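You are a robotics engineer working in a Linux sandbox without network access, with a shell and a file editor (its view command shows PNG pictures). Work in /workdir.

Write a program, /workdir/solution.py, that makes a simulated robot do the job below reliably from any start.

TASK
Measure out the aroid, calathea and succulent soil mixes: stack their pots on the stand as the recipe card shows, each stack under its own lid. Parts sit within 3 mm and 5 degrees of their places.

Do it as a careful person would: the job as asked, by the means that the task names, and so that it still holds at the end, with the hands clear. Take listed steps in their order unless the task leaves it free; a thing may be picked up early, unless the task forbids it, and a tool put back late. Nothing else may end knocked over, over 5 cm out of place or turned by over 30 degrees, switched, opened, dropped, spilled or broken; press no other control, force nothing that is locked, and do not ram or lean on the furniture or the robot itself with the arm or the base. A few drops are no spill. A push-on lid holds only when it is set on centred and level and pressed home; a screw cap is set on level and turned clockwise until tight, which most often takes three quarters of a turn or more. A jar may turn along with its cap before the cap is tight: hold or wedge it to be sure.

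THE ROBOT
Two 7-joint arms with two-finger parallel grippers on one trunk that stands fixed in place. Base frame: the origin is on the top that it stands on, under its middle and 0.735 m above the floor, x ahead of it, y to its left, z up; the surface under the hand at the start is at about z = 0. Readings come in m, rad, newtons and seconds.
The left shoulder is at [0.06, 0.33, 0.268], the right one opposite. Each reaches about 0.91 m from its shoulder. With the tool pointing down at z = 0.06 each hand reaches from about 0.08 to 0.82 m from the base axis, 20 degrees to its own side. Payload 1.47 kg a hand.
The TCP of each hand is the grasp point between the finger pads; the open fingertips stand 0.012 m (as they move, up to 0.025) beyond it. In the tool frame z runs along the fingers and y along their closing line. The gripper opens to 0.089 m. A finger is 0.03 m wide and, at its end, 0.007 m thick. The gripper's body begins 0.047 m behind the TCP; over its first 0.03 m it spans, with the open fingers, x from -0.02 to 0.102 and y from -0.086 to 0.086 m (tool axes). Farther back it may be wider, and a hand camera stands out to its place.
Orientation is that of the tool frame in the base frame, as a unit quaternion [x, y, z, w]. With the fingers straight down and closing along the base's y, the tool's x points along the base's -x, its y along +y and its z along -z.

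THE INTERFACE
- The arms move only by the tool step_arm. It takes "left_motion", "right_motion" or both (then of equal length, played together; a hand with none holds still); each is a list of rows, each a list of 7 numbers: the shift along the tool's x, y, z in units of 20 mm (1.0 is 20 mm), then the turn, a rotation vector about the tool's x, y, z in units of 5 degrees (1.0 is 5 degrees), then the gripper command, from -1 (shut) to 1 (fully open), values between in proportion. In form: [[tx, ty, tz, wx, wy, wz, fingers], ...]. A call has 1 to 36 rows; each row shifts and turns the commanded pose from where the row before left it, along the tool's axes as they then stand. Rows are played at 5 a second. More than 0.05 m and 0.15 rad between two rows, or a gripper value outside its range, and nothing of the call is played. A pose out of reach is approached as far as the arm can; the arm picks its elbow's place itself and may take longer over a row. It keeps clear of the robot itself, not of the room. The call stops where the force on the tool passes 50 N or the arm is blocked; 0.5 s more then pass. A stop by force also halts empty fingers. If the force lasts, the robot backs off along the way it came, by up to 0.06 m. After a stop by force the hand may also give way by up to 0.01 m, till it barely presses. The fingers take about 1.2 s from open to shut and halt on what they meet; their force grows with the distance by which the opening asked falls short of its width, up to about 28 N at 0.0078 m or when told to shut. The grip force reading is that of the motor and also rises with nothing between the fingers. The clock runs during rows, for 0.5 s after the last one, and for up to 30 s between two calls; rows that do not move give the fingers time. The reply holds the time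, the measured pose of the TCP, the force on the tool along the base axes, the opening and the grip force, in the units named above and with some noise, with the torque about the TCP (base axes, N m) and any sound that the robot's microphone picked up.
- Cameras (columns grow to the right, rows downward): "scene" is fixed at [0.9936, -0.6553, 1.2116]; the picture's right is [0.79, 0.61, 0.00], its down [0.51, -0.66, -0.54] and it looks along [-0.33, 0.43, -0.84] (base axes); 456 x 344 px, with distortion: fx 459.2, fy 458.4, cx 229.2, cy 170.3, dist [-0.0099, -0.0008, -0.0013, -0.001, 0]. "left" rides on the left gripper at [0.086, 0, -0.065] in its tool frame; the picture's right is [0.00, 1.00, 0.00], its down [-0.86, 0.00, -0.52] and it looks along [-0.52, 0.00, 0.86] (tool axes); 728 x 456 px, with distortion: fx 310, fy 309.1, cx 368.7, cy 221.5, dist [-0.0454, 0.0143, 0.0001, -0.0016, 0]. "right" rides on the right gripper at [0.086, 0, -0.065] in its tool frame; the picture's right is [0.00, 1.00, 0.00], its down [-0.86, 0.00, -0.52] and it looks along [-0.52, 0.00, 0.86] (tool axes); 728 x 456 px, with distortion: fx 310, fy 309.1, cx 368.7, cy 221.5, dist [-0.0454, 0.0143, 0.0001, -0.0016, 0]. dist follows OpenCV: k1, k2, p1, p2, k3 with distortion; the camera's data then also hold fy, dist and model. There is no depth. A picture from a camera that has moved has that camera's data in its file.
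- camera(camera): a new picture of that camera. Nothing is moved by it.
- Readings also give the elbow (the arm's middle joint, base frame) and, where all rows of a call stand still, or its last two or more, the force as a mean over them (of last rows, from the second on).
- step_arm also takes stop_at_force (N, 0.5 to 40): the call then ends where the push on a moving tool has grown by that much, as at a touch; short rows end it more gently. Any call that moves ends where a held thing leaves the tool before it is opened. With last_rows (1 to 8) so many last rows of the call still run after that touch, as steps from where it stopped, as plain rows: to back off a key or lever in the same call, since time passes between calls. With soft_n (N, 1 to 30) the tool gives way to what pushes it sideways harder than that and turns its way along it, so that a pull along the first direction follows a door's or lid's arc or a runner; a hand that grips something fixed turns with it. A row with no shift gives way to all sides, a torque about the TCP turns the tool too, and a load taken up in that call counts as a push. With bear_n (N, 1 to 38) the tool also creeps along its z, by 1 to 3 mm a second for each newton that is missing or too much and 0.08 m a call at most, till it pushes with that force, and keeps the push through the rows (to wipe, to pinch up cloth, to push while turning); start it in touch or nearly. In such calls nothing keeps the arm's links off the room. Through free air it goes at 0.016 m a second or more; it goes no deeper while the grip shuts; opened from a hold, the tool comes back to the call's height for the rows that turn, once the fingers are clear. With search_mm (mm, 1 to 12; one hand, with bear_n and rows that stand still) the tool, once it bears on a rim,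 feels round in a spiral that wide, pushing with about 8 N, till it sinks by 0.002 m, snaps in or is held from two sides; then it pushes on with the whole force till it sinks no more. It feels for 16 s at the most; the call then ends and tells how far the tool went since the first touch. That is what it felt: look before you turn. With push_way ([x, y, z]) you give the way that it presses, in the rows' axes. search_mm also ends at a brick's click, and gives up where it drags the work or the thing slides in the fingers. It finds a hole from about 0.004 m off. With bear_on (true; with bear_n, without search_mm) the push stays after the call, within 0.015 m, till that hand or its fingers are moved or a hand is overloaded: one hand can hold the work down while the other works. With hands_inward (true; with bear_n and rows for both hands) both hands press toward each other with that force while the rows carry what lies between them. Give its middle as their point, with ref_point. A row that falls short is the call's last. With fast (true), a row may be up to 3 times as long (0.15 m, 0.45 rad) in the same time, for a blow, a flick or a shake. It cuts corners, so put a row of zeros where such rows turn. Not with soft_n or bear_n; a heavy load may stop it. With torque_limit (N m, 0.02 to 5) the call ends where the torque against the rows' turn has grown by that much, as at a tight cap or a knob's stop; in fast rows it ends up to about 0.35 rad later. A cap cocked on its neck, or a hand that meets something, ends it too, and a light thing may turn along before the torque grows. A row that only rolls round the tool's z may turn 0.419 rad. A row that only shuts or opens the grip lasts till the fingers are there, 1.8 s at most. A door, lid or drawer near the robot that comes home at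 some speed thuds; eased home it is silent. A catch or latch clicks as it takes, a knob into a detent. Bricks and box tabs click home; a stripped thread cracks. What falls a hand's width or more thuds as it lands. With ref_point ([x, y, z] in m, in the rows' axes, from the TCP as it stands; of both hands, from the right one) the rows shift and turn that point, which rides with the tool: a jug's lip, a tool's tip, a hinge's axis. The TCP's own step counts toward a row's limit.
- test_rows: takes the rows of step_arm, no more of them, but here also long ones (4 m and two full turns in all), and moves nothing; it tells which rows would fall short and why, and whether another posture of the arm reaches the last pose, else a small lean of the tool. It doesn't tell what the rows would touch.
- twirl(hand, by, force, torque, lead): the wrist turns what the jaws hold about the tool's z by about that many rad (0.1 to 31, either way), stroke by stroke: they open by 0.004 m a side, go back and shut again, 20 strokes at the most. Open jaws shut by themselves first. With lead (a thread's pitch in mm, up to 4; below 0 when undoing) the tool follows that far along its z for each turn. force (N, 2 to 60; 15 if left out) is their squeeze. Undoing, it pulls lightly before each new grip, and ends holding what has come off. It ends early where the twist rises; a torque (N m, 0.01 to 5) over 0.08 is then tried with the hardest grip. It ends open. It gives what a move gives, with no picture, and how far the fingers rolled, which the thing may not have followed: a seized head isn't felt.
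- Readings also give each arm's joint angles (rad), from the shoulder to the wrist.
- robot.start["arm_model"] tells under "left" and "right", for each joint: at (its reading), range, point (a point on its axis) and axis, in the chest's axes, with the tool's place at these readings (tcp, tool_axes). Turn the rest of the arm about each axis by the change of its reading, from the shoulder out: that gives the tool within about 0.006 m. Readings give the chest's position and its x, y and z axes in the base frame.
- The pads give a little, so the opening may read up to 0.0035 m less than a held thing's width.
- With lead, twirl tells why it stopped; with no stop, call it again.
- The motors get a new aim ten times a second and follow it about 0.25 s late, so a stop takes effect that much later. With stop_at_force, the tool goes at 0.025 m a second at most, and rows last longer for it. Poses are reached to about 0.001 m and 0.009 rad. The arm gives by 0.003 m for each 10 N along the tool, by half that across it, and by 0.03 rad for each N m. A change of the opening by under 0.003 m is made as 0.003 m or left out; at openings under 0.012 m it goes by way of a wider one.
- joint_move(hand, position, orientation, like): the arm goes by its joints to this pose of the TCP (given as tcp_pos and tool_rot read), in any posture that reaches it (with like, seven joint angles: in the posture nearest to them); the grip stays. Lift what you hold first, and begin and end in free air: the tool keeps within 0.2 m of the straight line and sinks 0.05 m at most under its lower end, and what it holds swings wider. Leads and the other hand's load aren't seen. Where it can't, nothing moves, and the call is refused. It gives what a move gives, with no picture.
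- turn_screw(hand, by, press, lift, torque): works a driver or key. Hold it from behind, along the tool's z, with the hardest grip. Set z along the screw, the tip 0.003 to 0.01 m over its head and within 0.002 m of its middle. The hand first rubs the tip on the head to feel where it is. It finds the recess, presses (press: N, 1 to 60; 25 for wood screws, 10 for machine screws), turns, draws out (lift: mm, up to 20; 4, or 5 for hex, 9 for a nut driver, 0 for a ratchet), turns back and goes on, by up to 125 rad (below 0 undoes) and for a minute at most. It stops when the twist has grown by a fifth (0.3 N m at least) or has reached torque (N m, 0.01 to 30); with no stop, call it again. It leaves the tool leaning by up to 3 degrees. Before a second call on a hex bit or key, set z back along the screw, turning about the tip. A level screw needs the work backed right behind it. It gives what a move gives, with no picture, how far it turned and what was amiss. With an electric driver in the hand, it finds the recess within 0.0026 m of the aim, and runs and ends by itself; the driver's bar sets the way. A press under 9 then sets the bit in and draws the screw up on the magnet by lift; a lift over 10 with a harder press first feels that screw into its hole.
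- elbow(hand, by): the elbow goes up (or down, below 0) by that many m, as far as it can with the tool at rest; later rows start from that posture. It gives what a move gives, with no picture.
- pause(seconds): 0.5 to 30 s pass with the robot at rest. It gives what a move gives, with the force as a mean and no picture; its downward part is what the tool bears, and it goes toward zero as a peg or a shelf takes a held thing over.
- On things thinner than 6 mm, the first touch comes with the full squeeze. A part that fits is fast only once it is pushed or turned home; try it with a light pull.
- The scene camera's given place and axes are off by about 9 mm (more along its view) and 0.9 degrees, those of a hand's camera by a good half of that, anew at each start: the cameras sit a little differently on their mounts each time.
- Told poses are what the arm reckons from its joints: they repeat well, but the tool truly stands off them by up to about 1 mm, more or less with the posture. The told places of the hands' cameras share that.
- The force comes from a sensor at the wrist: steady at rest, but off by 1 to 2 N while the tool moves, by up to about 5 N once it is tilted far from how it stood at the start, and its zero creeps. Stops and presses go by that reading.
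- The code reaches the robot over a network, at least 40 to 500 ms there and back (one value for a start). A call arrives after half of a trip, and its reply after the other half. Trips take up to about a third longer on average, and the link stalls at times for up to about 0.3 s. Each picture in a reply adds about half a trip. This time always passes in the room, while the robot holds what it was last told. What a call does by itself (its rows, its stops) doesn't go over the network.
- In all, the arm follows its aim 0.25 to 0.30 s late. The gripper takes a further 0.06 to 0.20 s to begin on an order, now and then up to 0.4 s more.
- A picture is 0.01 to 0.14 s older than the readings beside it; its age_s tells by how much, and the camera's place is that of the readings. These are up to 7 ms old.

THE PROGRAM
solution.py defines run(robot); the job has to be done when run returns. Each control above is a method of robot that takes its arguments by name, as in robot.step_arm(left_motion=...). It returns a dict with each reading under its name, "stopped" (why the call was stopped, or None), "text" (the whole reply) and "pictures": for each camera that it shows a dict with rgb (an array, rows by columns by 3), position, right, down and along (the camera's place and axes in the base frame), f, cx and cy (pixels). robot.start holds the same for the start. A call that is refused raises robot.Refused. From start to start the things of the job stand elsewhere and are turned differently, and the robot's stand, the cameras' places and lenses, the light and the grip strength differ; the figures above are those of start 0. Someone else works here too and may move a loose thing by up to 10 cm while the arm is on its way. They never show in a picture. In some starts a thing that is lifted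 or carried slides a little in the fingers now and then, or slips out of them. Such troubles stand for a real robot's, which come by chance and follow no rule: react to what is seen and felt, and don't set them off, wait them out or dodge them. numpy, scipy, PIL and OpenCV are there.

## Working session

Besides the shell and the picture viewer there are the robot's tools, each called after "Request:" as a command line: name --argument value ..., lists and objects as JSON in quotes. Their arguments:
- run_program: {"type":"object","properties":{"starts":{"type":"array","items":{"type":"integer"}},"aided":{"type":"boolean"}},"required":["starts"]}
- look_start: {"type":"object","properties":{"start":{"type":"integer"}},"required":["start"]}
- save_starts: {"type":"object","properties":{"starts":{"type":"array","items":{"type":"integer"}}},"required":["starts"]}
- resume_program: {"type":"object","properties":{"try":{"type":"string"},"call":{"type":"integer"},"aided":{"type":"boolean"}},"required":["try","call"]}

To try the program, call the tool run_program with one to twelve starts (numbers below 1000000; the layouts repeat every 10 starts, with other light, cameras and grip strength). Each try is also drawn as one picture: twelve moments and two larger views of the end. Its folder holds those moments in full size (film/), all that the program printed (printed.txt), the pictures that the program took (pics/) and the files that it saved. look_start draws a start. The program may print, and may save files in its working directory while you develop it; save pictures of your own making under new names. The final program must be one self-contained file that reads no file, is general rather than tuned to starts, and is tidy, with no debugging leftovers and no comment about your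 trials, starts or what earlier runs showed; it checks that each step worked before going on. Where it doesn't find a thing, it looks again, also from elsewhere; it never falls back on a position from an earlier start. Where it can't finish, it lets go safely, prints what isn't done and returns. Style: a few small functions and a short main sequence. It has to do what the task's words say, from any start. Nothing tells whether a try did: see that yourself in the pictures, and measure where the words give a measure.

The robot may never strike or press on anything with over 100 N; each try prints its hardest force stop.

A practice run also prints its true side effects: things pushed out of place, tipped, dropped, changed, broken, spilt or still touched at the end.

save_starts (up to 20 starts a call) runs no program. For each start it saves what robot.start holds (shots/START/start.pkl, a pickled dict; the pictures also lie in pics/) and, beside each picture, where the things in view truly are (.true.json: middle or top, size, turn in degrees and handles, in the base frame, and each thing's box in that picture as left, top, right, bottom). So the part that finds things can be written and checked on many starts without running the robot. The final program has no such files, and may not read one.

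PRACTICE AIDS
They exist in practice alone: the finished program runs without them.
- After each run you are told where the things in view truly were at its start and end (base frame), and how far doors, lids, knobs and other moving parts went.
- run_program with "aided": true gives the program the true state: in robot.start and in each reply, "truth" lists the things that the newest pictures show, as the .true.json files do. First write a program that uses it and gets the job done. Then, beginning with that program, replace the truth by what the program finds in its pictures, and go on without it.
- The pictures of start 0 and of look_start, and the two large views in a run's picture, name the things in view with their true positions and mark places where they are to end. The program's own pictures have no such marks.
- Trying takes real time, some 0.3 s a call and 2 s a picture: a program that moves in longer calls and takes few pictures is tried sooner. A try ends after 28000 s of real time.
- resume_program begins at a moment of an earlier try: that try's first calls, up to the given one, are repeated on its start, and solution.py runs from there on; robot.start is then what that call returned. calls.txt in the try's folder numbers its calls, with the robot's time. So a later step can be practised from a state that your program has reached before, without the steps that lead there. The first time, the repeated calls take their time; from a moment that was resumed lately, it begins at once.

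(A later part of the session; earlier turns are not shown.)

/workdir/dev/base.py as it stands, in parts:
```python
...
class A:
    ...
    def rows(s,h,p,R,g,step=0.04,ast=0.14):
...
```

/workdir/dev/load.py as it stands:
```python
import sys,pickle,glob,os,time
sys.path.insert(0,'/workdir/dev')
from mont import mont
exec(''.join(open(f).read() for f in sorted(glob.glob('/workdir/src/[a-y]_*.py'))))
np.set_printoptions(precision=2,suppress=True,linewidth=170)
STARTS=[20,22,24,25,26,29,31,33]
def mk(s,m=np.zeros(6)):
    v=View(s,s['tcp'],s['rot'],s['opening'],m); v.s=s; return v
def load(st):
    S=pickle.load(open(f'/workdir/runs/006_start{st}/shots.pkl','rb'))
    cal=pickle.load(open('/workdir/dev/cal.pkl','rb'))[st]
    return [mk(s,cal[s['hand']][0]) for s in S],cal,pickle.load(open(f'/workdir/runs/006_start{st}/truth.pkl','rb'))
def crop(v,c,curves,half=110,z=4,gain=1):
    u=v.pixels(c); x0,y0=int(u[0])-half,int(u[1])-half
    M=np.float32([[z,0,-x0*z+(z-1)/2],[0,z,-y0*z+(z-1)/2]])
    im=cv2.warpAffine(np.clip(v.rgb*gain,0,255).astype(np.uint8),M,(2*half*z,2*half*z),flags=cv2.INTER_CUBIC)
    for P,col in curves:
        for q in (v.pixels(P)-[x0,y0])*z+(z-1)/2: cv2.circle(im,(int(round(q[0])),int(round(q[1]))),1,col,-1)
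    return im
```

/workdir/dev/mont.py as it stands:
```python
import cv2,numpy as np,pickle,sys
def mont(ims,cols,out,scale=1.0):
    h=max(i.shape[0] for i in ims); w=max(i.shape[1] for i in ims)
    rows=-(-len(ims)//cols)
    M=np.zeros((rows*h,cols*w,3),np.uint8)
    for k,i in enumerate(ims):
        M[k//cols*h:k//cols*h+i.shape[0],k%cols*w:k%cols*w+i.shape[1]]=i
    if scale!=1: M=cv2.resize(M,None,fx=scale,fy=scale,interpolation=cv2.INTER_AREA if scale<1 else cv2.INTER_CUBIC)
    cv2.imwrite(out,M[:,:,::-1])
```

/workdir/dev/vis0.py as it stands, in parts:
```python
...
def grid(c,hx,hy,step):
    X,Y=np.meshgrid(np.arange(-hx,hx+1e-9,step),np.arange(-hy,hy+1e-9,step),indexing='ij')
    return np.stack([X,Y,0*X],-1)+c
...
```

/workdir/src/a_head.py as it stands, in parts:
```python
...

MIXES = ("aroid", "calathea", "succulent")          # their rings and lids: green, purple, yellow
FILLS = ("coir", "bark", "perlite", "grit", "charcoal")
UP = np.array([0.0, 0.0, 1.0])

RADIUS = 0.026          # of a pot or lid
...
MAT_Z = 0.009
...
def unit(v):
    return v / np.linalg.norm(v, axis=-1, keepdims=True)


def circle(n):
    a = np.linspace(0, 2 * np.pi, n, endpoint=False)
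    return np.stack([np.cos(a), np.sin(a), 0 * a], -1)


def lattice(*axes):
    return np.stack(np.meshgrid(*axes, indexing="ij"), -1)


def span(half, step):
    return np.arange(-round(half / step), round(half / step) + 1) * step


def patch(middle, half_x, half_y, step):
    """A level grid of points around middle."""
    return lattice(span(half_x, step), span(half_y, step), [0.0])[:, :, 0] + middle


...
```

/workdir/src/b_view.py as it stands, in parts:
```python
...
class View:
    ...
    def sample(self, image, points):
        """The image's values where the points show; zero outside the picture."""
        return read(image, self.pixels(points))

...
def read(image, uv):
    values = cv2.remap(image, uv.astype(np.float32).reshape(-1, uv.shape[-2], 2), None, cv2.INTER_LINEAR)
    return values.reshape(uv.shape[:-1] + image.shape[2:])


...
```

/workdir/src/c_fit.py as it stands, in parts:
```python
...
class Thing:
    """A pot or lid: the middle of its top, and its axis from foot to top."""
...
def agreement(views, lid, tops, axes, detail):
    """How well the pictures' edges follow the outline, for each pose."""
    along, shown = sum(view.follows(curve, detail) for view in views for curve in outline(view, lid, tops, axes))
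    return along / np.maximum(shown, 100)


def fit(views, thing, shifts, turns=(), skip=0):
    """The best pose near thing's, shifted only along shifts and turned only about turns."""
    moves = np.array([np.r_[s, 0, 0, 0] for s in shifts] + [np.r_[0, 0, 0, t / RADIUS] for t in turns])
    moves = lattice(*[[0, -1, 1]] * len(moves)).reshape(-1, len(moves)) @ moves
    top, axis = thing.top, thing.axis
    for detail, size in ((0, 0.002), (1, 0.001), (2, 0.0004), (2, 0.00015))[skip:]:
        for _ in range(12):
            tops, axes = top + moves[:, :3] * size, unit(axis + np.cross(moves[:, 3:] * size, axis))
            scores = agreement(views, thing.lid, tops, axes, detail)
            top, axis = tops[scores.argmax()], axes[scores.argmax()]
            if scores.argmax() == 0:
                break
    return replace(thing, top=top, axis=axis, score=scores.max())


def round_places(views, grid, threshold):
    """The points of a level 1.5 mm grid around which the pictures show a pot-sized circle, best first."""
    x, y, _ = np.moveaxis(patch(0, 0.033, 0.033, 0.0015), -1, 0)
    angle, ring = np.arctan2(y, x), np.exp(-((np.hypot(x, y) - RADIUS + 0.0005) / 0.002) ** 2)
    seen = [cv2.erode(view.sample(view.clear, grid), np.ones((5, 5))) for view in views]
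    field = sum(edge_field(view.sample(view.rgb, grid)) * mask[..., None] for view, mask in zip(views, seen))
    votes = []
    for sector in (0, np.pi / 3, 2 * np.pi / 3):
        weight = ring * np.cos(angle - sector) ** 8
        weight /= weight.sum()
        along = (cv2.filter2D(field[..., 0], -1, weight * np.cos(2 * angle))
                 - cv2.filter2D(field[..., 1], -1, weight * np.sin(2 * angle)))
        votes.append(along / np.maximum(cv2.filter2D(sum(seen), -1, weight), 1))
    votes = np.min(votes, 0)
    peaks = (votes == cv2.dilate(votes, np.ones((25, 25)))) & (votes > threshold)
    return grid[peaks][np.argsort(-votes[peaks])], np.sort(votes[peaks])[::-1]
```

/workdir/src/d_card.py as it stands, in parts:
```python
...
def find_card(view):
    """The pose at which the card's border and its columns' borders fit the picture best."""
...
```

```bash
cd /workdir; cat > dev/t10.py <<'E'
exec(open('dev/load.py').read())
ims=[]
cal=pickle.load(open('dev/cal.pkl','rb'))
for st in (21,31,25):
    S=pickle.load(open(f'runs/007_start{st}/shots.pkl','rb'))
    for i,s in enumerate(S):
        v=mk(s,cal[st][s['hand']][0] if st in cal else np.zeros(6))
        print(st,s['hand'],'watching',find_card(v)*[1000,1000,57.3],np.degrees(s['other'][:4]).round(),s.get('stop'))
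        if st==31 and i in(0,2,6,8,10,14): ims.append(v.rgb.astype(np.uint8))
mont(ims,2,'v/a.png')
E
python3 dev/t10.py
```

```text
21 right watching [275.    28.    -4.47] [ 10. -24. -13. 127.] None
21 right watching [275.    28.    -4.47] [  1. -20.   0. 157.] None
21 right watching [275.    28.    -4.47] [ -3.   5. -15. 126.] None
21 right watching [275.    28.    -4.47] [ -4.  10. -14. 129.] None
21 right watching [275.    28.    -4.47] [ -9.   6. -18. 134.] None
21 right watching [275.    28.    -4.47] [-13. -11. -22. 151.] None
21 right watching [275.    28.    -4.47] [-23. -29. -26. 165.] None
21 right watching [275.    28.    -4.47] [ -5.   5.  -4. 131.] None
21 left watching [277.    23.    -4.13] [ 35. -28. -32. 127.] None
21 left watching [277.    23.    -4.13] [ 22. -21. -21. 156.] None
21 left watching [277.    23.    -4.13] [ 21.   6. -39. 127.] None
21 left watching [277.    23.    -4.13] [ 23.  12. -41. 129.] None
21 left watching [277.    23.    -4.13] [ 17.   7. -45. 134.] None
21 left watching [277.    23.    -4.13] [ 11. -14. -47. 151.] None
21 left watching [277.    23.    -4.13] [ -6. -34. -45. 163.] None
21 left watching [277.    23.    -4.13] [ 18.   5. -27. 131.] None
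31 right watching [277.    26.    -4.13] [  1. -23.  -5. 127.] None
31 right watching [277.    25.    -4.47] [ -6. -20.   8. 156.] None
31 right watching [277.    25.    -4.47] [-12.   5.  -6. 127.] None
31 right watching [277.    25.    -4.47] [-12.   9.  -6. 129.] None
31 right watching [277.    25.    -4.47] [-17.   6. -10. 134.] None
31 right watching [277.    25.    -4.47] [-21. -10. -14. 151.] None
31 right watching [280.   25.   -5.5] [-30. -28. -18. 165.] None
31 right watching [280.    26.    -5.16] [-14.   4.   5. 131.] None
31 left watching [282.    26.    -5.16] [ 42. -30. -37. 127.] None
31 left watching [282.    26.    -5.16] [ 29. -23. -29. 156.] None
31 left watching [282.    26.    -5.16] [ 30.   8. -49. 126.] None
31 left watching [282.    26.    -5.16] [ 31.  14. -49. 129.] None
31 left watching [282.    26.    -5.16] [ 26.   9. -53. 133.] None
31 left watching [282.    26.    -5.16] [ 20. -17. -56. 151.] None
31 left watching [282.    26.    -5.16] [ -2. -38. -50. 164.] None
31 left watching [283.    26.    -5.16] [ 26.   5. -36. 131.] None
25 right watching [281.   -13.     0.69] [  9. -23. -12. 127.] None
25 right watching [281.   -13.     0.69] [  0. -20.   2. 157.] None
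25 right watching [281.   -13.     0.69] [ -5.   5. -13. 126.] None
25 right watching [280.   -13.     0.69] [ -5.   9. -13. 129.] None
25 right watching [281.   -13.     0.69] [-10.   6. -17. 134.] None
25 right watching [281.   -13.     0.69] [-14. -10. -21. 151.] None
25 right watching [281.   -13.     0.69] [-24. -29. -25. 165.] None
25 right watching [280.   -13.     0.69] [ -6.   4.  -3. 131.] None
25 left watching [285.   -15.     1.03] [ 29. -26. -27. 127.] None
25 left watching [285.   -15.     1.03] [ 17. -21. -16. 156.] None
25 left watching [285.   -15.     1.03] [ 14.   6. -33. 126.] None
25 left watching [285.   -15.     1.03] [ 14.  11. -32. 129.] None
25 left watching [285.   -15.     1.03] [  8.   6. -35. 134.] None
25 left watching [285.   -15.     1.03] [  7. -13. -42. 151.] None
25 left watching [285.   -15.     1.03] [-10. -33. -41. 164.] None
25 left watching [285.   -15.     1.03] [ 13.   5. -22. 131.] None
```

View /workdir/v/a.png

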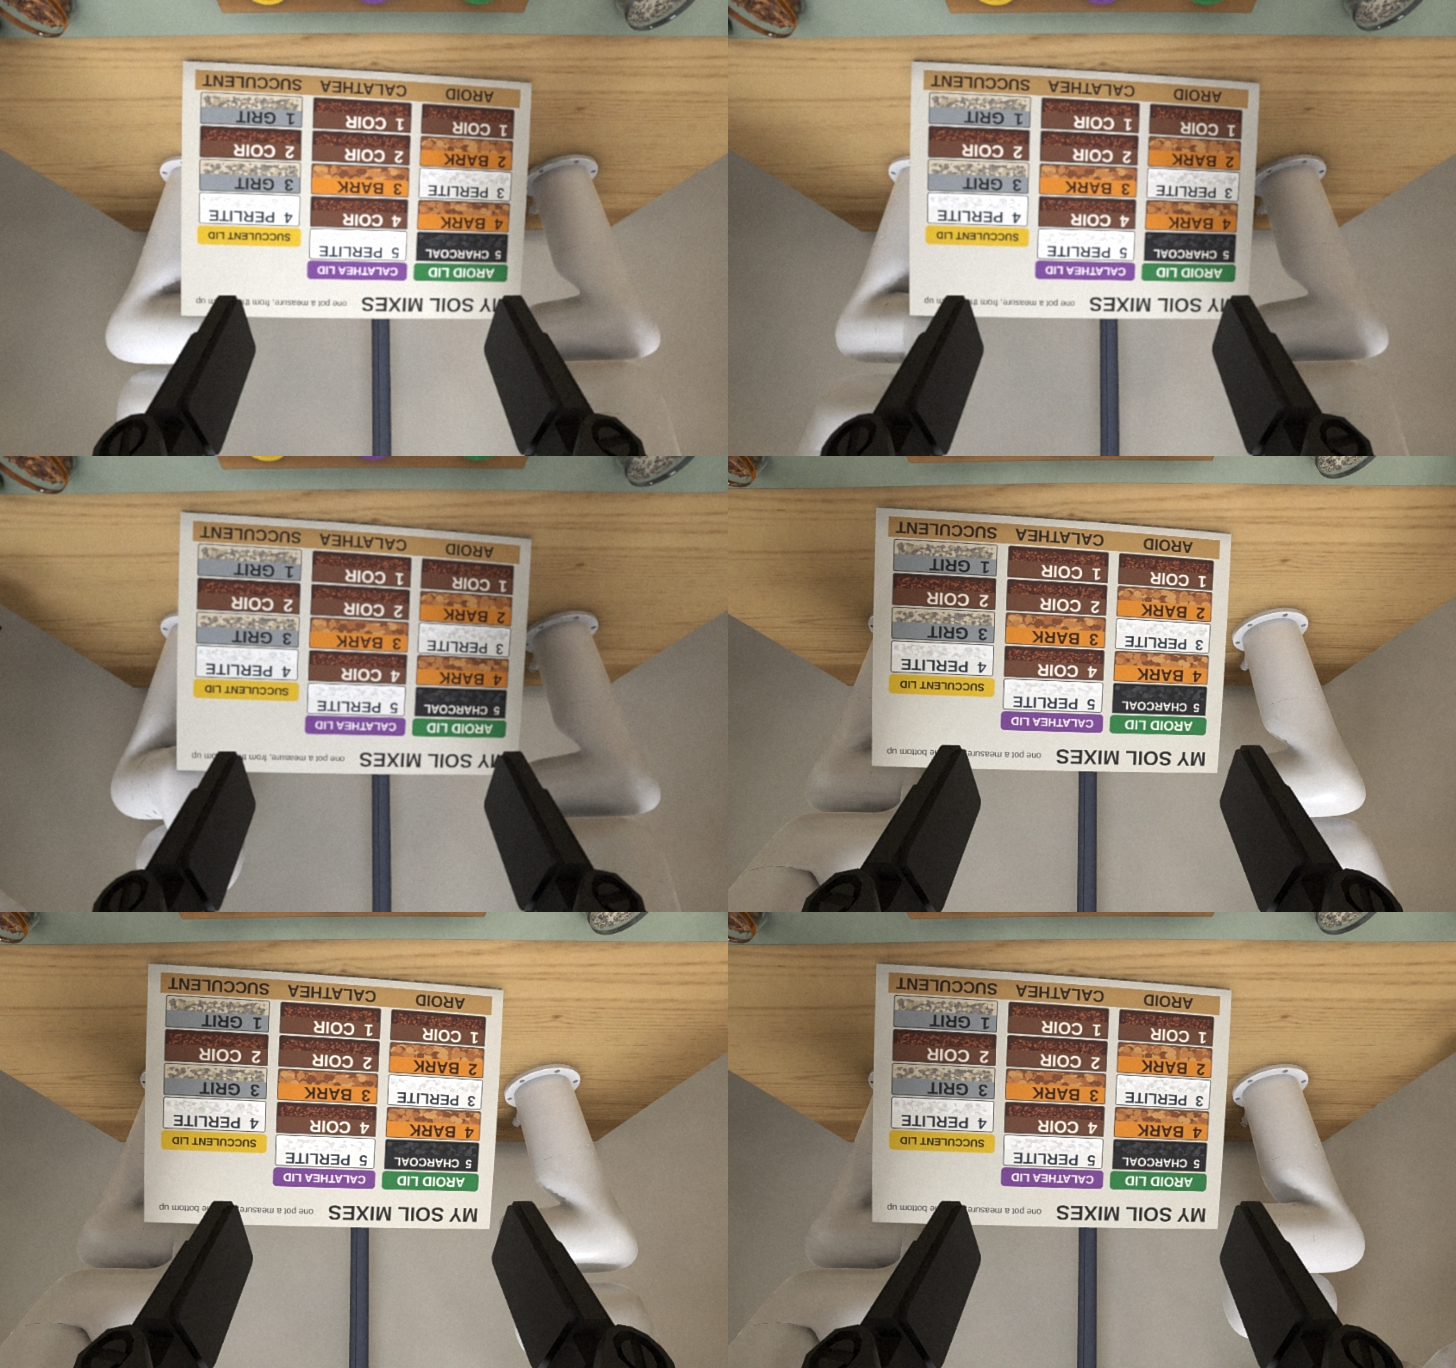

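```bash
cd /workdir; cat > dev/t11.py <<'E'
exec(open('dev/load.py').read())
X,Y,Z=np.eye(3)
def feats(v,t):
    disc=patch(0,.014,.014,.001).reshape(-1,3); disc=disc[np.linalg.norm(disc,axis=1)<.0145]
    P=t.top-t.axis*(0 if t.lid else .009)+disc
    if v.sample(v.clear,P).min()<1: return None
    if unit(v.place-t.top)@t.axis<.65: return None
    L=np.log(v.sample(v.rgb,P)+5)
    return L
def matcol(v):
    g=patch([.5,0,MAT_Z],.13,.38,.004).reshape(1,-1,3)[:,:32000]
    ok=v.sample(v.clear,g)[0]>.99
    return np.log(np.median(v.sample(v.rgb,g)[0][ok],0)+5)
D=[]
for st in STARTS:
    V,cal,T=load(st)
    vs=[v for v in V if v.s['tag']=='survey']
    for t in T:
        c=np.array(t['centre']); lid='lid' in t['name']; h=LID_HEIGHT if lid else POT_HEIGHT
        th=fit(vs,Thing(lid,np.r_[c[:2],MAT_Z+h],UP),[X,Y])
        if th.score<.15: print('skip',st,t); continue
        F=[]
        for v in V:
            if v.s['tag']=='survey' or v.s['tag'] in('closeA','closeB') and v.s['thing']['centre']==t['centre']:
                L=feats(v,th)
                if L is None: continue
                m=matcol(v); d=np.median(L,0)-m
                g=L.mean(1)
                F.append([v.s['tag']!='survey',d.mean(),d[0]-d[1],d[1]-d[2],np.percentile(g,85)-np.percentile(g,15)])
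        D.append((st,t['name'],np.array(F)))
pickle.dump(D,open('dev/feat.pkl','wb'))
cols={'coco':(160,80,40),'orch':(255,150,0),'perl':(255,255,255),'grit':(100,160,255),'char':(120,120,120),'aroi':(0,255,0),'cala':(200,0,255)}
ims=[]
for close in (0,1):
  for a,b in ((2,1),(3,1),(3,4)):
    im=np.zeros((500,500,3),np.uint8); rg={1:(-1.6,.8),2:(-.3,.8),3:(-.4,.6),4:(0,1.2)}
    for st,n,F in D:
        for f in F:
            if f[0]==close: cv2.circle(im,(int(np.interp(f[a],rg[a],[0,499])),int(np.interp(f[b],rg[b],[499,0]))),2,cols.get(n[:4],(255,255,0)),-1)
    cv2.putText(im,'close%d x=%d %s y=%d %s'%(close,a,rg[a],b,rg[b]),(5,15),0,.5,(0,255,255)); im[0]=im[:,0]=90; ims.append(im)
mont(ims,3,'v/a.png')
E
python3 dev/t11.py
```

```text
skip 29 {'name': 'coco coir pot', 'centre': [0.512, 0.327, 0.027], 'size': [0.052, 0.052, 0.036], 'yaw': -176.0, 'tilt': 0, 'foot_top_z': [0.009, 0.045]}
```

View /workdir/v/a.png

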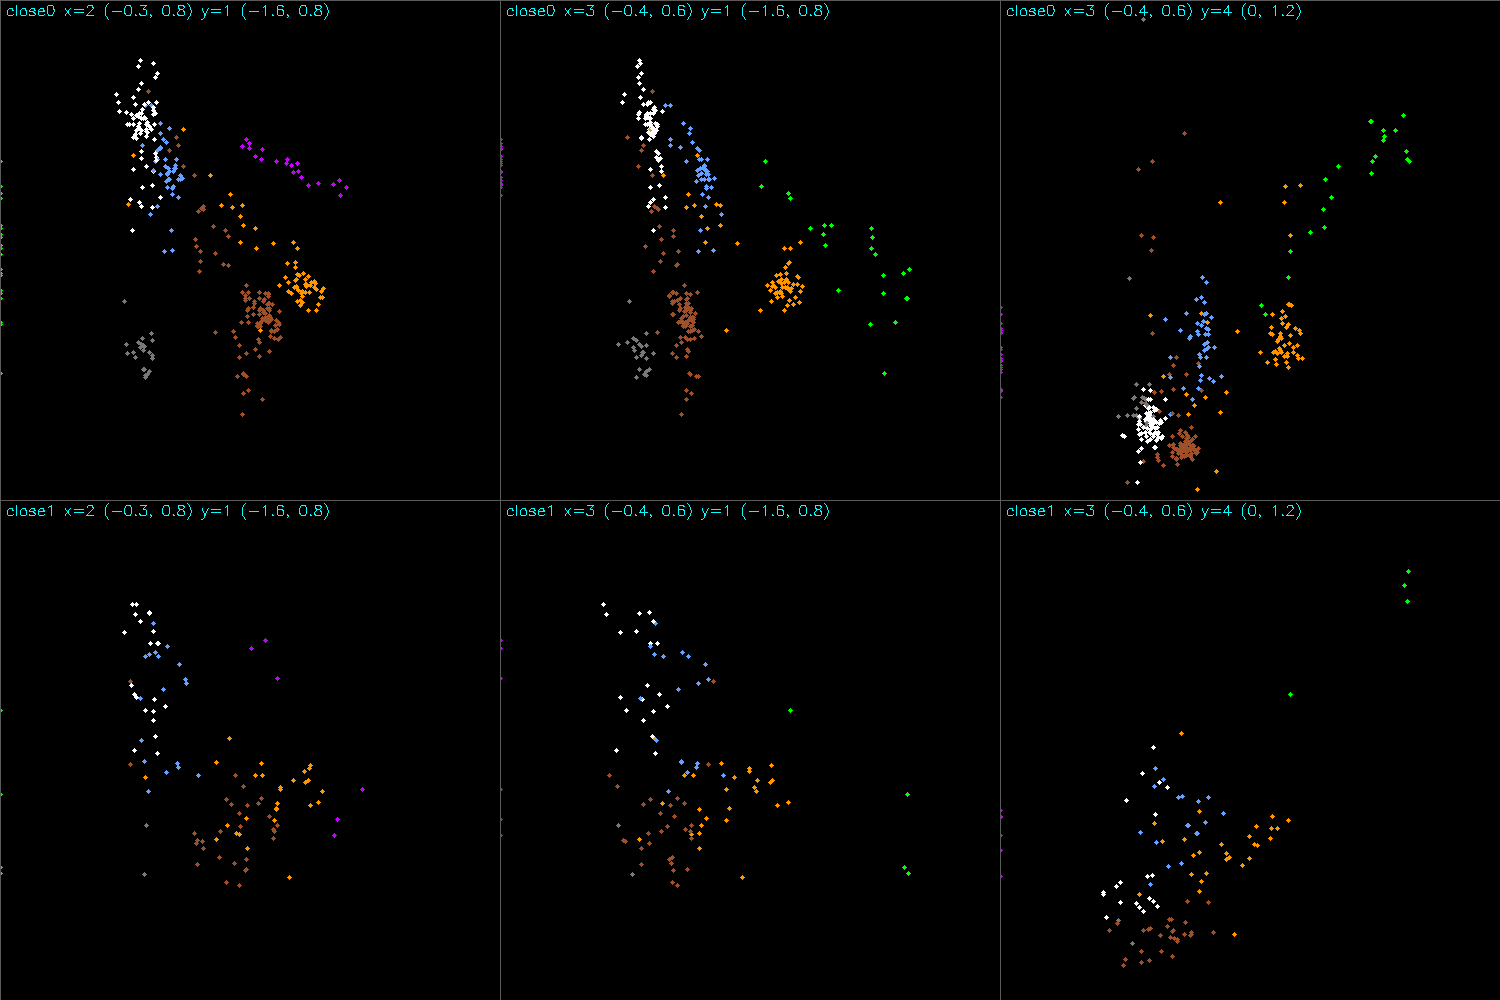

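```bash
cd /workdir; python3 - <<'E'
import pickle,numpy as np
np.set_printoptions(precision=2,suppress=True)
D=pickle.load(open('dev/feat.pkl','rb'))
for n in sorted({d[1] for d in D}):
    F=np.concatenate([d[2] for d in D if d[1]==n and len(d[2])]); F=F[F[:,0]==0][:,1:]
    m=np.median(F,0); print(n,len(F),m,1.48*np.median(abs(F-m),0))
s=pickle.load(open('shots/0/start.pkl','rb'))
for h in ('left','right'):
    m=s['arm_model'][h]; print(h,[(j['range'],j['axis']) for j in (m['joints'] if 'joints' in m else [])] or m)
E
```

```text
aroid lid 23 [-0.4  -0.56  0.34  0.81] [0.19 0.13 0.11 0.11]
calathea lid 21 [ 0.01  0.34 -0.59  0.34] [0.1  0.1  0.12 0.09]
charcoal pot 23 [-0.89  0.02 -0.12  0.23] [0.06 0.02 0.02 0.04]
coco coir pot 107 [-0.71  0.27 -0.03  0.13] [0.13 0.04 0.02 0.03]
grit pot 43 [-0.03  0.07  0.    0.39] [0.09 0.02 0.01 0.07]
orchid bark pot 66 [-0.57  0.36  0.16  0.37] [0.07 0.04 0.03 0.06]
perlite pot 70 [ 0.2   0.01 -0.1   0.18] [0.1  0.02 0.01 0.03]
left {'at': [1.06413, -0.38903, -0.39706, 2.16176, -0.15097, 1.34321, -2.41362], 'range': [[-3.05433, 3.05433], [-2.02458, 2.05949], [-3.05433, 3.05433], [-0.05236, 3.15905], [-3.05433, 3.05433], [-1.65806, 3.10669], [-3.05433, 3.05433]], 'point': [[0.06, 0.33, 0.0], [0.06, 0.33, 0.0], [0.0061, 0.4272, 0.2711], [0.0456, 0.3979, 0.2895], [0.3152, 0.173, 0.2871], [0.3152, 0.173, 0.2871], [0.372, 0.1223, 0.1901]], 'axis': [[0.0, 0.0, -1.0], [0.8744, 0.4852, 0.0], [0.1841, -0.3317, -0.9253], [0.6327, 0.7604, -0.1467], [-0.7272, 0.6485, 0.2251], [0.6656, 0.7463, -0.0002], [-0.0003, 0.0005, 1.0]], 'slides': [False, False, False, False, False, False, False], 'tcp': [0.372, 0.1223, 0.0403], 'tool_axes': [[-1.0, 0.0002, -0.0003], [0.0002, 1.0, -0.0005], [0.0003, -0.0005, -1.0]]}
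right {'at': [1.27112, -0.88087, -0.67422, 2.17206, -0.50684, 1.70606, -2.41641], 'range': [[-3.05433, 3.05433], [-2.02458, 2.05949], [-3.05433, 3.05433], [-0.05236, 3.15905], [-3.05433, 3.05433], [-1.65806, 3.10669], [-3.05433, 3.05433]], 'point': [[0.06, -0.33, 0.0], [0.06, -0.33, 0.0], [-0.0067, -0.5459, 0.1865], [0.0323, -0.5307, 0.2181], [0.3044, -0.3401, 0.3321], [0.3044, -0.3401, 0.3321], [0.3614, -0.2896, 0.2353]], 'axis': [[0.0, 0.0, 1.0], [-0.9554, 0.2953, 0.0], [-0.2278, -0.7369, 0.6364], [-0.629, 0.6103, 0.4815], [0.7418, 0.6566, 0.1369], [-0.6629, 0.7487, 0.0008], [0.0009, 0.0019, -1.0]], 'slides': [False, False, False, False, False, False, False], 'tcp': [0.3615, -0.2893, 0.0855], 'tool_axes': [[-1.0, 0.0005, -0.0009], [0.0005, 1.0, 0.0019], [0.0009, 0.0019, -1.0]]}
```

```bash
cd /workdir; python3 - <<'E'
s=open('src/c_fit.py').read()
a=s.index('def fit('); b=s.index('def round_places')
s=s[:a]+'''def fit(views, thing, shifts, turns=(), reach=None):
    """The best pose near thing's, shifted only along shifts and turned only about turns.

    With reach (a number of 1 mm steps for each shift and turn) that whole range is searched first."""
    ways = np.array([np.r_[s, 0, 0, 0] for s in shifts] + [np.r_[0, 0, 0, t / RADIUS] for t in turns])
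    near, top, axis = [[0, -1, 1]] * len(ways), thing.top, thing.axis
    stages = [([span(r, 1) for r in reach], 0, 0.001, 1)] if reach else []
    for steps, detail, size, rounds in stages + [(near, 1, 0.001, 8), (near, 2, 0.0004, 8), (near, 2, 0.00015, 8)]:
        moves = lattice(*steps).reshape(-1, len(ways)) @ ways * size
        for _ in range(rounds):
            tops, axes = top + moves[:, :3], unit(axis + np.cross(moves[:, 3:], axis))
            scores = agreement(views, thing.lid, tops, axes, detail)
            top, axis = tops[scores.argmax()], axes[scores.argmax()]
            if scores.argmax() == 0:
                break
    return replace(thing, top=top, axis=axis, score=scores.max())


def fit_resting(views, thing):
    """The pose of a thing near this one that stands on the mat, or leans on something."""
    guess = replace(thing, top=np.r_[thing.top[:2], MAT_Z + thing.height], axis=UP)
    upright = fit(views, guess, 1.5 * LEVEL, reach=(7, 7))
    leaning = [fit(views, replace(guess, top=upright.top - 0.003 * UP, axis=unit(UP + 0.35 * way)), 1.5 * LEVEL, reach=(4, 4))
               for way in circle(8)]
    if thing.tilt > 5:
        leaning.append(fit(views, thing, LEVEL))
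    best = fit(views, max(leaning, key=lambda t: t.score), np.eye(3), LEVEL)
    print('   ratio %.2f' % (best.score / upright.score), end='')
    return best if best.tilt > 8 and best.score > 1.15 * upright.score else upright


'''+s[b:]
s=s.replace('''    return grid[peaks][np.argsort(-votes[peaks])], np.sort(votes[peaks])[::-1]
''','''    return grid[peaks][np.argsort(-votes[peaks])]


# How the middle of a top differs from the mat, in logarithms: brightness, red over green,
# green over blue, and the spread of brightness; each with its usual scatter.
LOOKS = {"coir": ((-0.71, 0.27, -0.03, 0.13), (0.2, 0.05, 0.03, 0.06)),
         "bark": ((-0.57, 0.36, 0.16, 0.37), (0.2, 0.06, 0.04, 0.1)),
         "perlite": ((0.15, 0.01, -0.1, 0.18), (0.2, 0.03, 0.025, 0.06)),
         "grit": ((-0.05, 0.07, 0.0, 0.39), (0.2, 0.03, 0.025, 0.1)),
         "charcoal": ((-0.89, 0.02, -0.12, 0.23), (0.2, 0.03, 0.03, 0.08)),
         "aroid": ((-0.4, -0.56, 0.34, 0.7), (0.25, 0.17, 0.15, 0.3)),
         "calathea": ((0.0, 0.34, -0.59, 0.34), (0.2, 0.12, 0.15, 0.2)),
         "succulent": ((0.0, 0.3, 1.0, 0.25), (0.25, 0.1, 0.3, 0.2))}


def unlikeness(views, middle):
    """For each name in LOOKS, how unlike it the top at middle looks; glare spoils single views only."""
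    disc = (middle + circle(24)[:, None] * np.linspace(0.003, 0.014, 12)[:, None]).reshape(-1, 3)
    mat = patch(np.array([0.5, 0.03, MAT_Z]), 0.13, 0.36, 0.005)
    means, scatters = np.moveaxis(np.array(list(LOOKS.values())), 1, 0)
    costs = []
    for view in views:
        if view.sample(view.clear, disc).min() > 0.99 and unit(view.place - middle)[2] > 0.6:
            light = np.log(view.sample(view.rgb, disc) + 5)
            white = np.median(view.sample(view.rgb, mat)[view.sample(view.clear, mat) > 0.99], 0)
            r, g, b = np.median(light, 0) - np.log(white + 5)
            looks = [(r + g + b) / 3, r - g, g - b, np.ptp(np.percentile(light.mean(1), [15, 85]))]
            FEAT.append(looks)
            costs.append(np.log(1 + np.sum(((looks - means) / scatters) ** 2, 1) / 4))
    return dict(zip(LOOKS, np.mean(costs, 0))) if costs else None
''')
open('src/c_fit.py','w').write(s)
s=open('src/a_head.py').read()
s=s.replace('''UP = np.array([0.0, 0.0, 1.0])
''','''LEVEL, UP = np.eye(3)[:2], np.eye(3)[2]
''')
open('src/a_head.py','w').write(s)
E
cat > dev/t12.py <<'E'
exec(open('dev/load.py').read())
import io,contextlib
N={'coco':'coir','orch':'bark','perl':'perlite','grit':'grit','char':'charcoal','aroi':'aroid','cala':'calathea'}
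SU=[];rows=[]
for st in STARTS:
    V,cal,T=load(st)
    vs=[v for v in V if v.s['tag']=='survey']; t0=time.time()
    card=find_card([v for v in V if v.s['tag']=='card'][0])
    C=np.array([t['centre'] for t in T])
    for p in round_places(vs,patch([.47,.05,.036],.22,.57,.0015),.11):
        d=p[:2]-card[:2]; 
        if d@[np.cos(card[2]),np.sin(card[2])]<.015 and abs(d@[-np.sin(card[2]),np.cos(card[2])])<.23: continue
        if np.linalg.norm(cal['left'][1]-p,axis=1).min()<.04: continue
        FEAT=[]; u=unlikeness(vs,p)
        if u is None: print(st,p,'unseen'); continue
        n=min(u,key=u.get); o=io.StringIO()
        with contextlib.redirect_stdout(o): th=fit_resting(vs,Thing(n in MIXES,p,UP))
        d=np.linalg.norm(C[:,:2]-p[:2],axis=1); t=T[d.argmin()] if d.min()<.02 else None
        c=np.sort(list(u.values()))
        if n=='succulent' and th.score>.3: SU+=FEAT
        ok=t and N[t['name'][:4]]==n and not t['tilt'] and th.tilt<1 and c[1]-c[0]>.5
        if t and not t['tilt']: rows.append([th.score,c[0],c[1]-c[0],float(o.getvalue().split()[1]),*(1000*((th.top+th.foot)/2-t['centre']))[:2]])
        if not ok: print(st,p,n,len(FEAT),'cost',c[:2],'score %.2f tilt %.0f'%(th.score,th.tilt),o.getvalue(),t and (t['name'],t['tilt'],(1000*((th.top+th.foot)/2-t['centre'])).round(1)))
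    print('time',time.time()-t0)
print(np.median(SU,0),np.std(SU,0)); rows=np.array(rows); print(rows.min(0),rows.mean(0),rows.max(0))
E
python3 dev/t12.py
```

```text
20 [ 0.45 -0.29  0.04] succulent 3 cost [0.42 2.27] score 0.68 tilt 0    ratio 1.00 None
20 [ 0.47 -0.22  0.04] calathea 4 cost [1.78 1.8 ] score 0.44 tilt 19    ratio 1.19 ('coco coir pot', 0, array([ -3.2,  -2.5, -10.6]))
20 [ 0.56 -0.42  0.04] succulent 3 cost [1.53 1.59] score 0.43 tilt 31    ratio 1.18 ('orchid bark pot', 0, array([-0.6, -3.3, -6.4]))
20 [0.32 0.29 0.04] coir 2 cost [0.1  1.88] score 0.55 tilt 22    ratio 2.07 ('coco coir pot', 22, array([-1. ,  0.6, -1.5]))
20 [0.68 0.62 0.04] unseen
20 [0.6  0.62 0.04] succulent 2 cost [2.35 2.67] score 0.25 tilt 26    ratio 1.57 None
20 [ 0.39 -0.03  0.04] succulent 2 cost [0.97 1.89] score 0.27 tilt 36    ratio 8.15 None
20 [0.44 0.13 0.04] succulent 3 cost [1.18 1.39] score 0.25 tilt 19    ratio 1.35 None
time 9.18652057647705
22 [ 0.53 -0.18  0.04] coir 4 cost [1.54 1.79] score 0.65 tilt 0    ratio 1.01 ('coco coir pot', 0, array([ 0. , -0.4,  0. ]))
22 [0.54 0.13 0.04] coir 3 cost [1.56 1.83] score 0.54 tilt 0    ratio 1.01 ('coco coir pot', 0, array([ 0.2, -0.6,  0. ]))
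22 [ 0.56 -0.42  0.04] succulent 3 cost [0.55 2.46] score 0.68 tilt 0    ratio 0.94 None
22 [0.48 0.46 0.04] coir 3 cost [1.3  1.99] score 0.44 tilt 22    ratio 2.08 ('coco coir pot', 23, array([ 0.5, -0.1, -0.8]))
22 [0.62 0.62 0.04] succulent 2 cost [2.24 2.53] score 0.23 tilt 20    ratio 1.15 None
22 [0.6  0.62 0.04] succulent 2 cost [2.2  2.52] score 0.23 tilt 20    ratio 1.15 None
22 [0.66 0.62 0.04] aroid 1 cost [2.09 2.89] score 0.35 tilt 35    ratio 4.03 None
22 [0.53 0.62 0.04] succulent 2 cost [1.86 2.03] score 0.28 tilt 36    ratio 2.09 None
22 [0.39 0.58 0.04] succulent 1 cost [1.2  1.83] score 0.15 tilt 29    ratio 1.98 None
22 [0.44 0.13 0.04] succulent 3 cost [1.15 1.57] score 0.23 tilt 19    ratio 1.17 None
time 9.380402326583862
24 [0.31 0.34 0.04] coir 2 cost [0.06 1.85] score 0.62 tilt 15    ratio 1.72 ('coco coir pot', 16, array([-0.7,  0.1,  0.5]))
24 [ 0.41 -0.31  0.04] succulent 2 cost [0.21 2.38] score 0.70 tilt 0    ratio 1.04 None
24 [ 0.55 -0.36  0.04] coir 3 cost [1.73 1.8 ] score 0.54 tilt 0    ratio 0.97 ('coco coir pot', 0, array([ 0.1, -0.6,  0. ]))
24 [ 0.31 -0.24  0.04] bark 1 cost [0.05 1.55] score 0.69 tilt 17    ratio 2.17 ('orchid bark pot', 18, array([-0.4, -0.5, -1. ]))
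24 [0.4  0.23 0.04] aroid 2 cost [2.   2.08] score 0.54 tilt 22    ratio 4.05 None
24 [0.62 0.06 0.04] aroid 2 cost [1.67 1.88] score 0.53 tilt 26    ratio 1.45 None
time 7.538250207901001
25 [ 0.47 -0.39  0.04] succulent 3 cost [0.45 2.5 ] score 0.69 tilt 0    ratio 1.01 None
25 [ 0.57 -0.37  0.04] bark 3 cost [1.28 1.62] score 0.53 tilt 0    ratio 1.06 ('orchid bark pot', 0, array([0.6, 0.8, 0. ]))
25 [ 0.33 -0.28  0.04] perlite 1 cost [0.43 1.68] score 0.39 tilt 20    ratio 1.44 ('perlite pot', 20, array([2.2, 1. , 2.9]))
25 [0.62 0.61 0.04] succulent 2 cost [2.34 2.57] score 0.24 tilt 17    ratio 1.40 None
25 [0.59 0.61 0.04] succulent 2 cost [2.29 2.56] score 0.22 tilt 14    ratio 2.93 None
25 [0.63 0.58 0.04] succulent 1 cost [1.09 1.82] score 0.14 tilt 25    ratio 1.48 None
25 [0.39 0.58 0.04] succulent 1 cost [1.21 1.61] score 0.12 tilt 28    ratio 2.13 None
25 [ 0.39 -0.03  0.04] succulent 2 cost [0.93 1.96] score 0.14 tilt 0    ratio 3.86 None
25 [0.67 0.62 0.04] aroid 1 cost [2.17 2.97] score 0.30 tilt 19    ratio 3.89 None
25 [0.45 0.13 0.04] succulent 3 cost [1.18 1.36] score 0.23 tilt 17    ratio 1.22 None
time 8.629914999008179
26 [ 0.57 -0.3   0.04] succulent 3 cost [1.06 2.17] score 0.65 tilt 0    ratio 1.00 None
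26 [0.39 0.07 0.04] succulent 2 cost [1.01 1.93] score 0.22 tilt 26    ratio 3.55 None
time 7.0965094566345215
29 [0.56 0.46 0.04] aroid 3 cost [0.43 2.99] score 0.66 tilt 18    ratio 1.60 ('aroid lid', 19, array([-0.5,  0.4, -1.2]))
29 [ 0.51 -0.38  0.04] succulent 3 cost [0.58 2.41] score 0.69 tilt 0    ratio 1.03 None
29 [0.68 0.62 0.04] unseen
29 [0.6  0.62 0.04] succulent 2 cost [2.38 2.61] score 0.23 tilt 16    ratio 1.16 None
29 [0.58 0.62 0.04] succulent 2 cost [2.33 2.6 ] score 0.20 tilt 0    ratio 1.05 None
29 [ 0.39 -0.03  0.04] succulent 1 cost [0.95 1.97] score 0.20 tilt 26    ratio 5.89 None
29 [0.53 0.62 0.04] succulent 2 cost [1.93 2.01] score 0.29 tilt 36    ratio 2.08 None
29 [0.39 0.58 0.04] succulent 1 cost [1.23 1.77] score 0.14 tilt 26    ratio 1.55 None
29 [0.44 0.13 0.04] succulent 3 cost [1.19 1.61] score 0.24 tilt 19    ratio 1.22 None
time 8.528436660766602
31 [ 0.48 -0.36  0.04] succulent 3 cost [0.41 2.41] score 0.68 tilt 0    ratio 1.01 None
31 [0.67 0.62 0.04] unseen
31 [0.62 0.62 0.04] succulent 2 cost [2.23 2.54] score 0.22 tilt 16    ratio 1.22 None
31 [0.42 0.23 0.04] succulent 3 cost [1.72 1.96] score 0.17 tilt 45    ratio 1.20 ('orchid bark pot', 0, array([ -5. ,  15.3, -14.4]))
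31 [ 0.39 -0.03  0.04] succulent 2 cost [0.94 2.02] score 0.26 tilt 29    ratio 9.29 None
31 [0.63 0.56 0.04] succulent 1 cost [1.1  1.94] score 0.13 tilt 30    ratio 1.16 None
31 [0.44 0.13 0.04] succulent 3 cost [1.19 1.55] score 0.23 tilt 19    ratio 1.16 None
time 8.410466194152832
33 [ 0.48 -0.39  0.04] succulent 3 cost [0.37 2.48] score 0.71 tilt 0    ratio 0.94 None
33 [ 0.54 -0.28  0.04] bark 3 cost [1.35 1.58] score 0.50 tilt 0    ratio 1.06 ('orchid bark pot', 0, array([-0.8, -0.6,  0. ]))
33 [0.68 0.62 0.04] unseen
33 [0.62 0.62 0.04] succulent 2 cost [2.18 2.44] score 0.22 tilt 12    ratio 1.27 None
33 [0.58 0.62 0.04] succulent 2 cost [2.2 2.4] score 0.19 tilt 0    ratio 1.08 None
33 [ 0.39 -0.03  0.04] succulent 1 cost [0.94 1.85] score 0.19 tilt 24    ratio 9.09 None
33 [0.62 0.58 0.04] succulent 2 cost [1.05 1.78] score 0.15 tilt 32    ratio 1.48 None
time 7.878637313842773
[-0.08  0.2   0.88  0.17] [0.19 0.07 0.35 0.06]
[ 0.17  0.05  0.02  0.82 -4.99 -3.29] [ 0.51  0.45  1.39  1.02 -0.07  0.03] [ 0.69  1.78  2.78  1.2   3.37 15.27]
```

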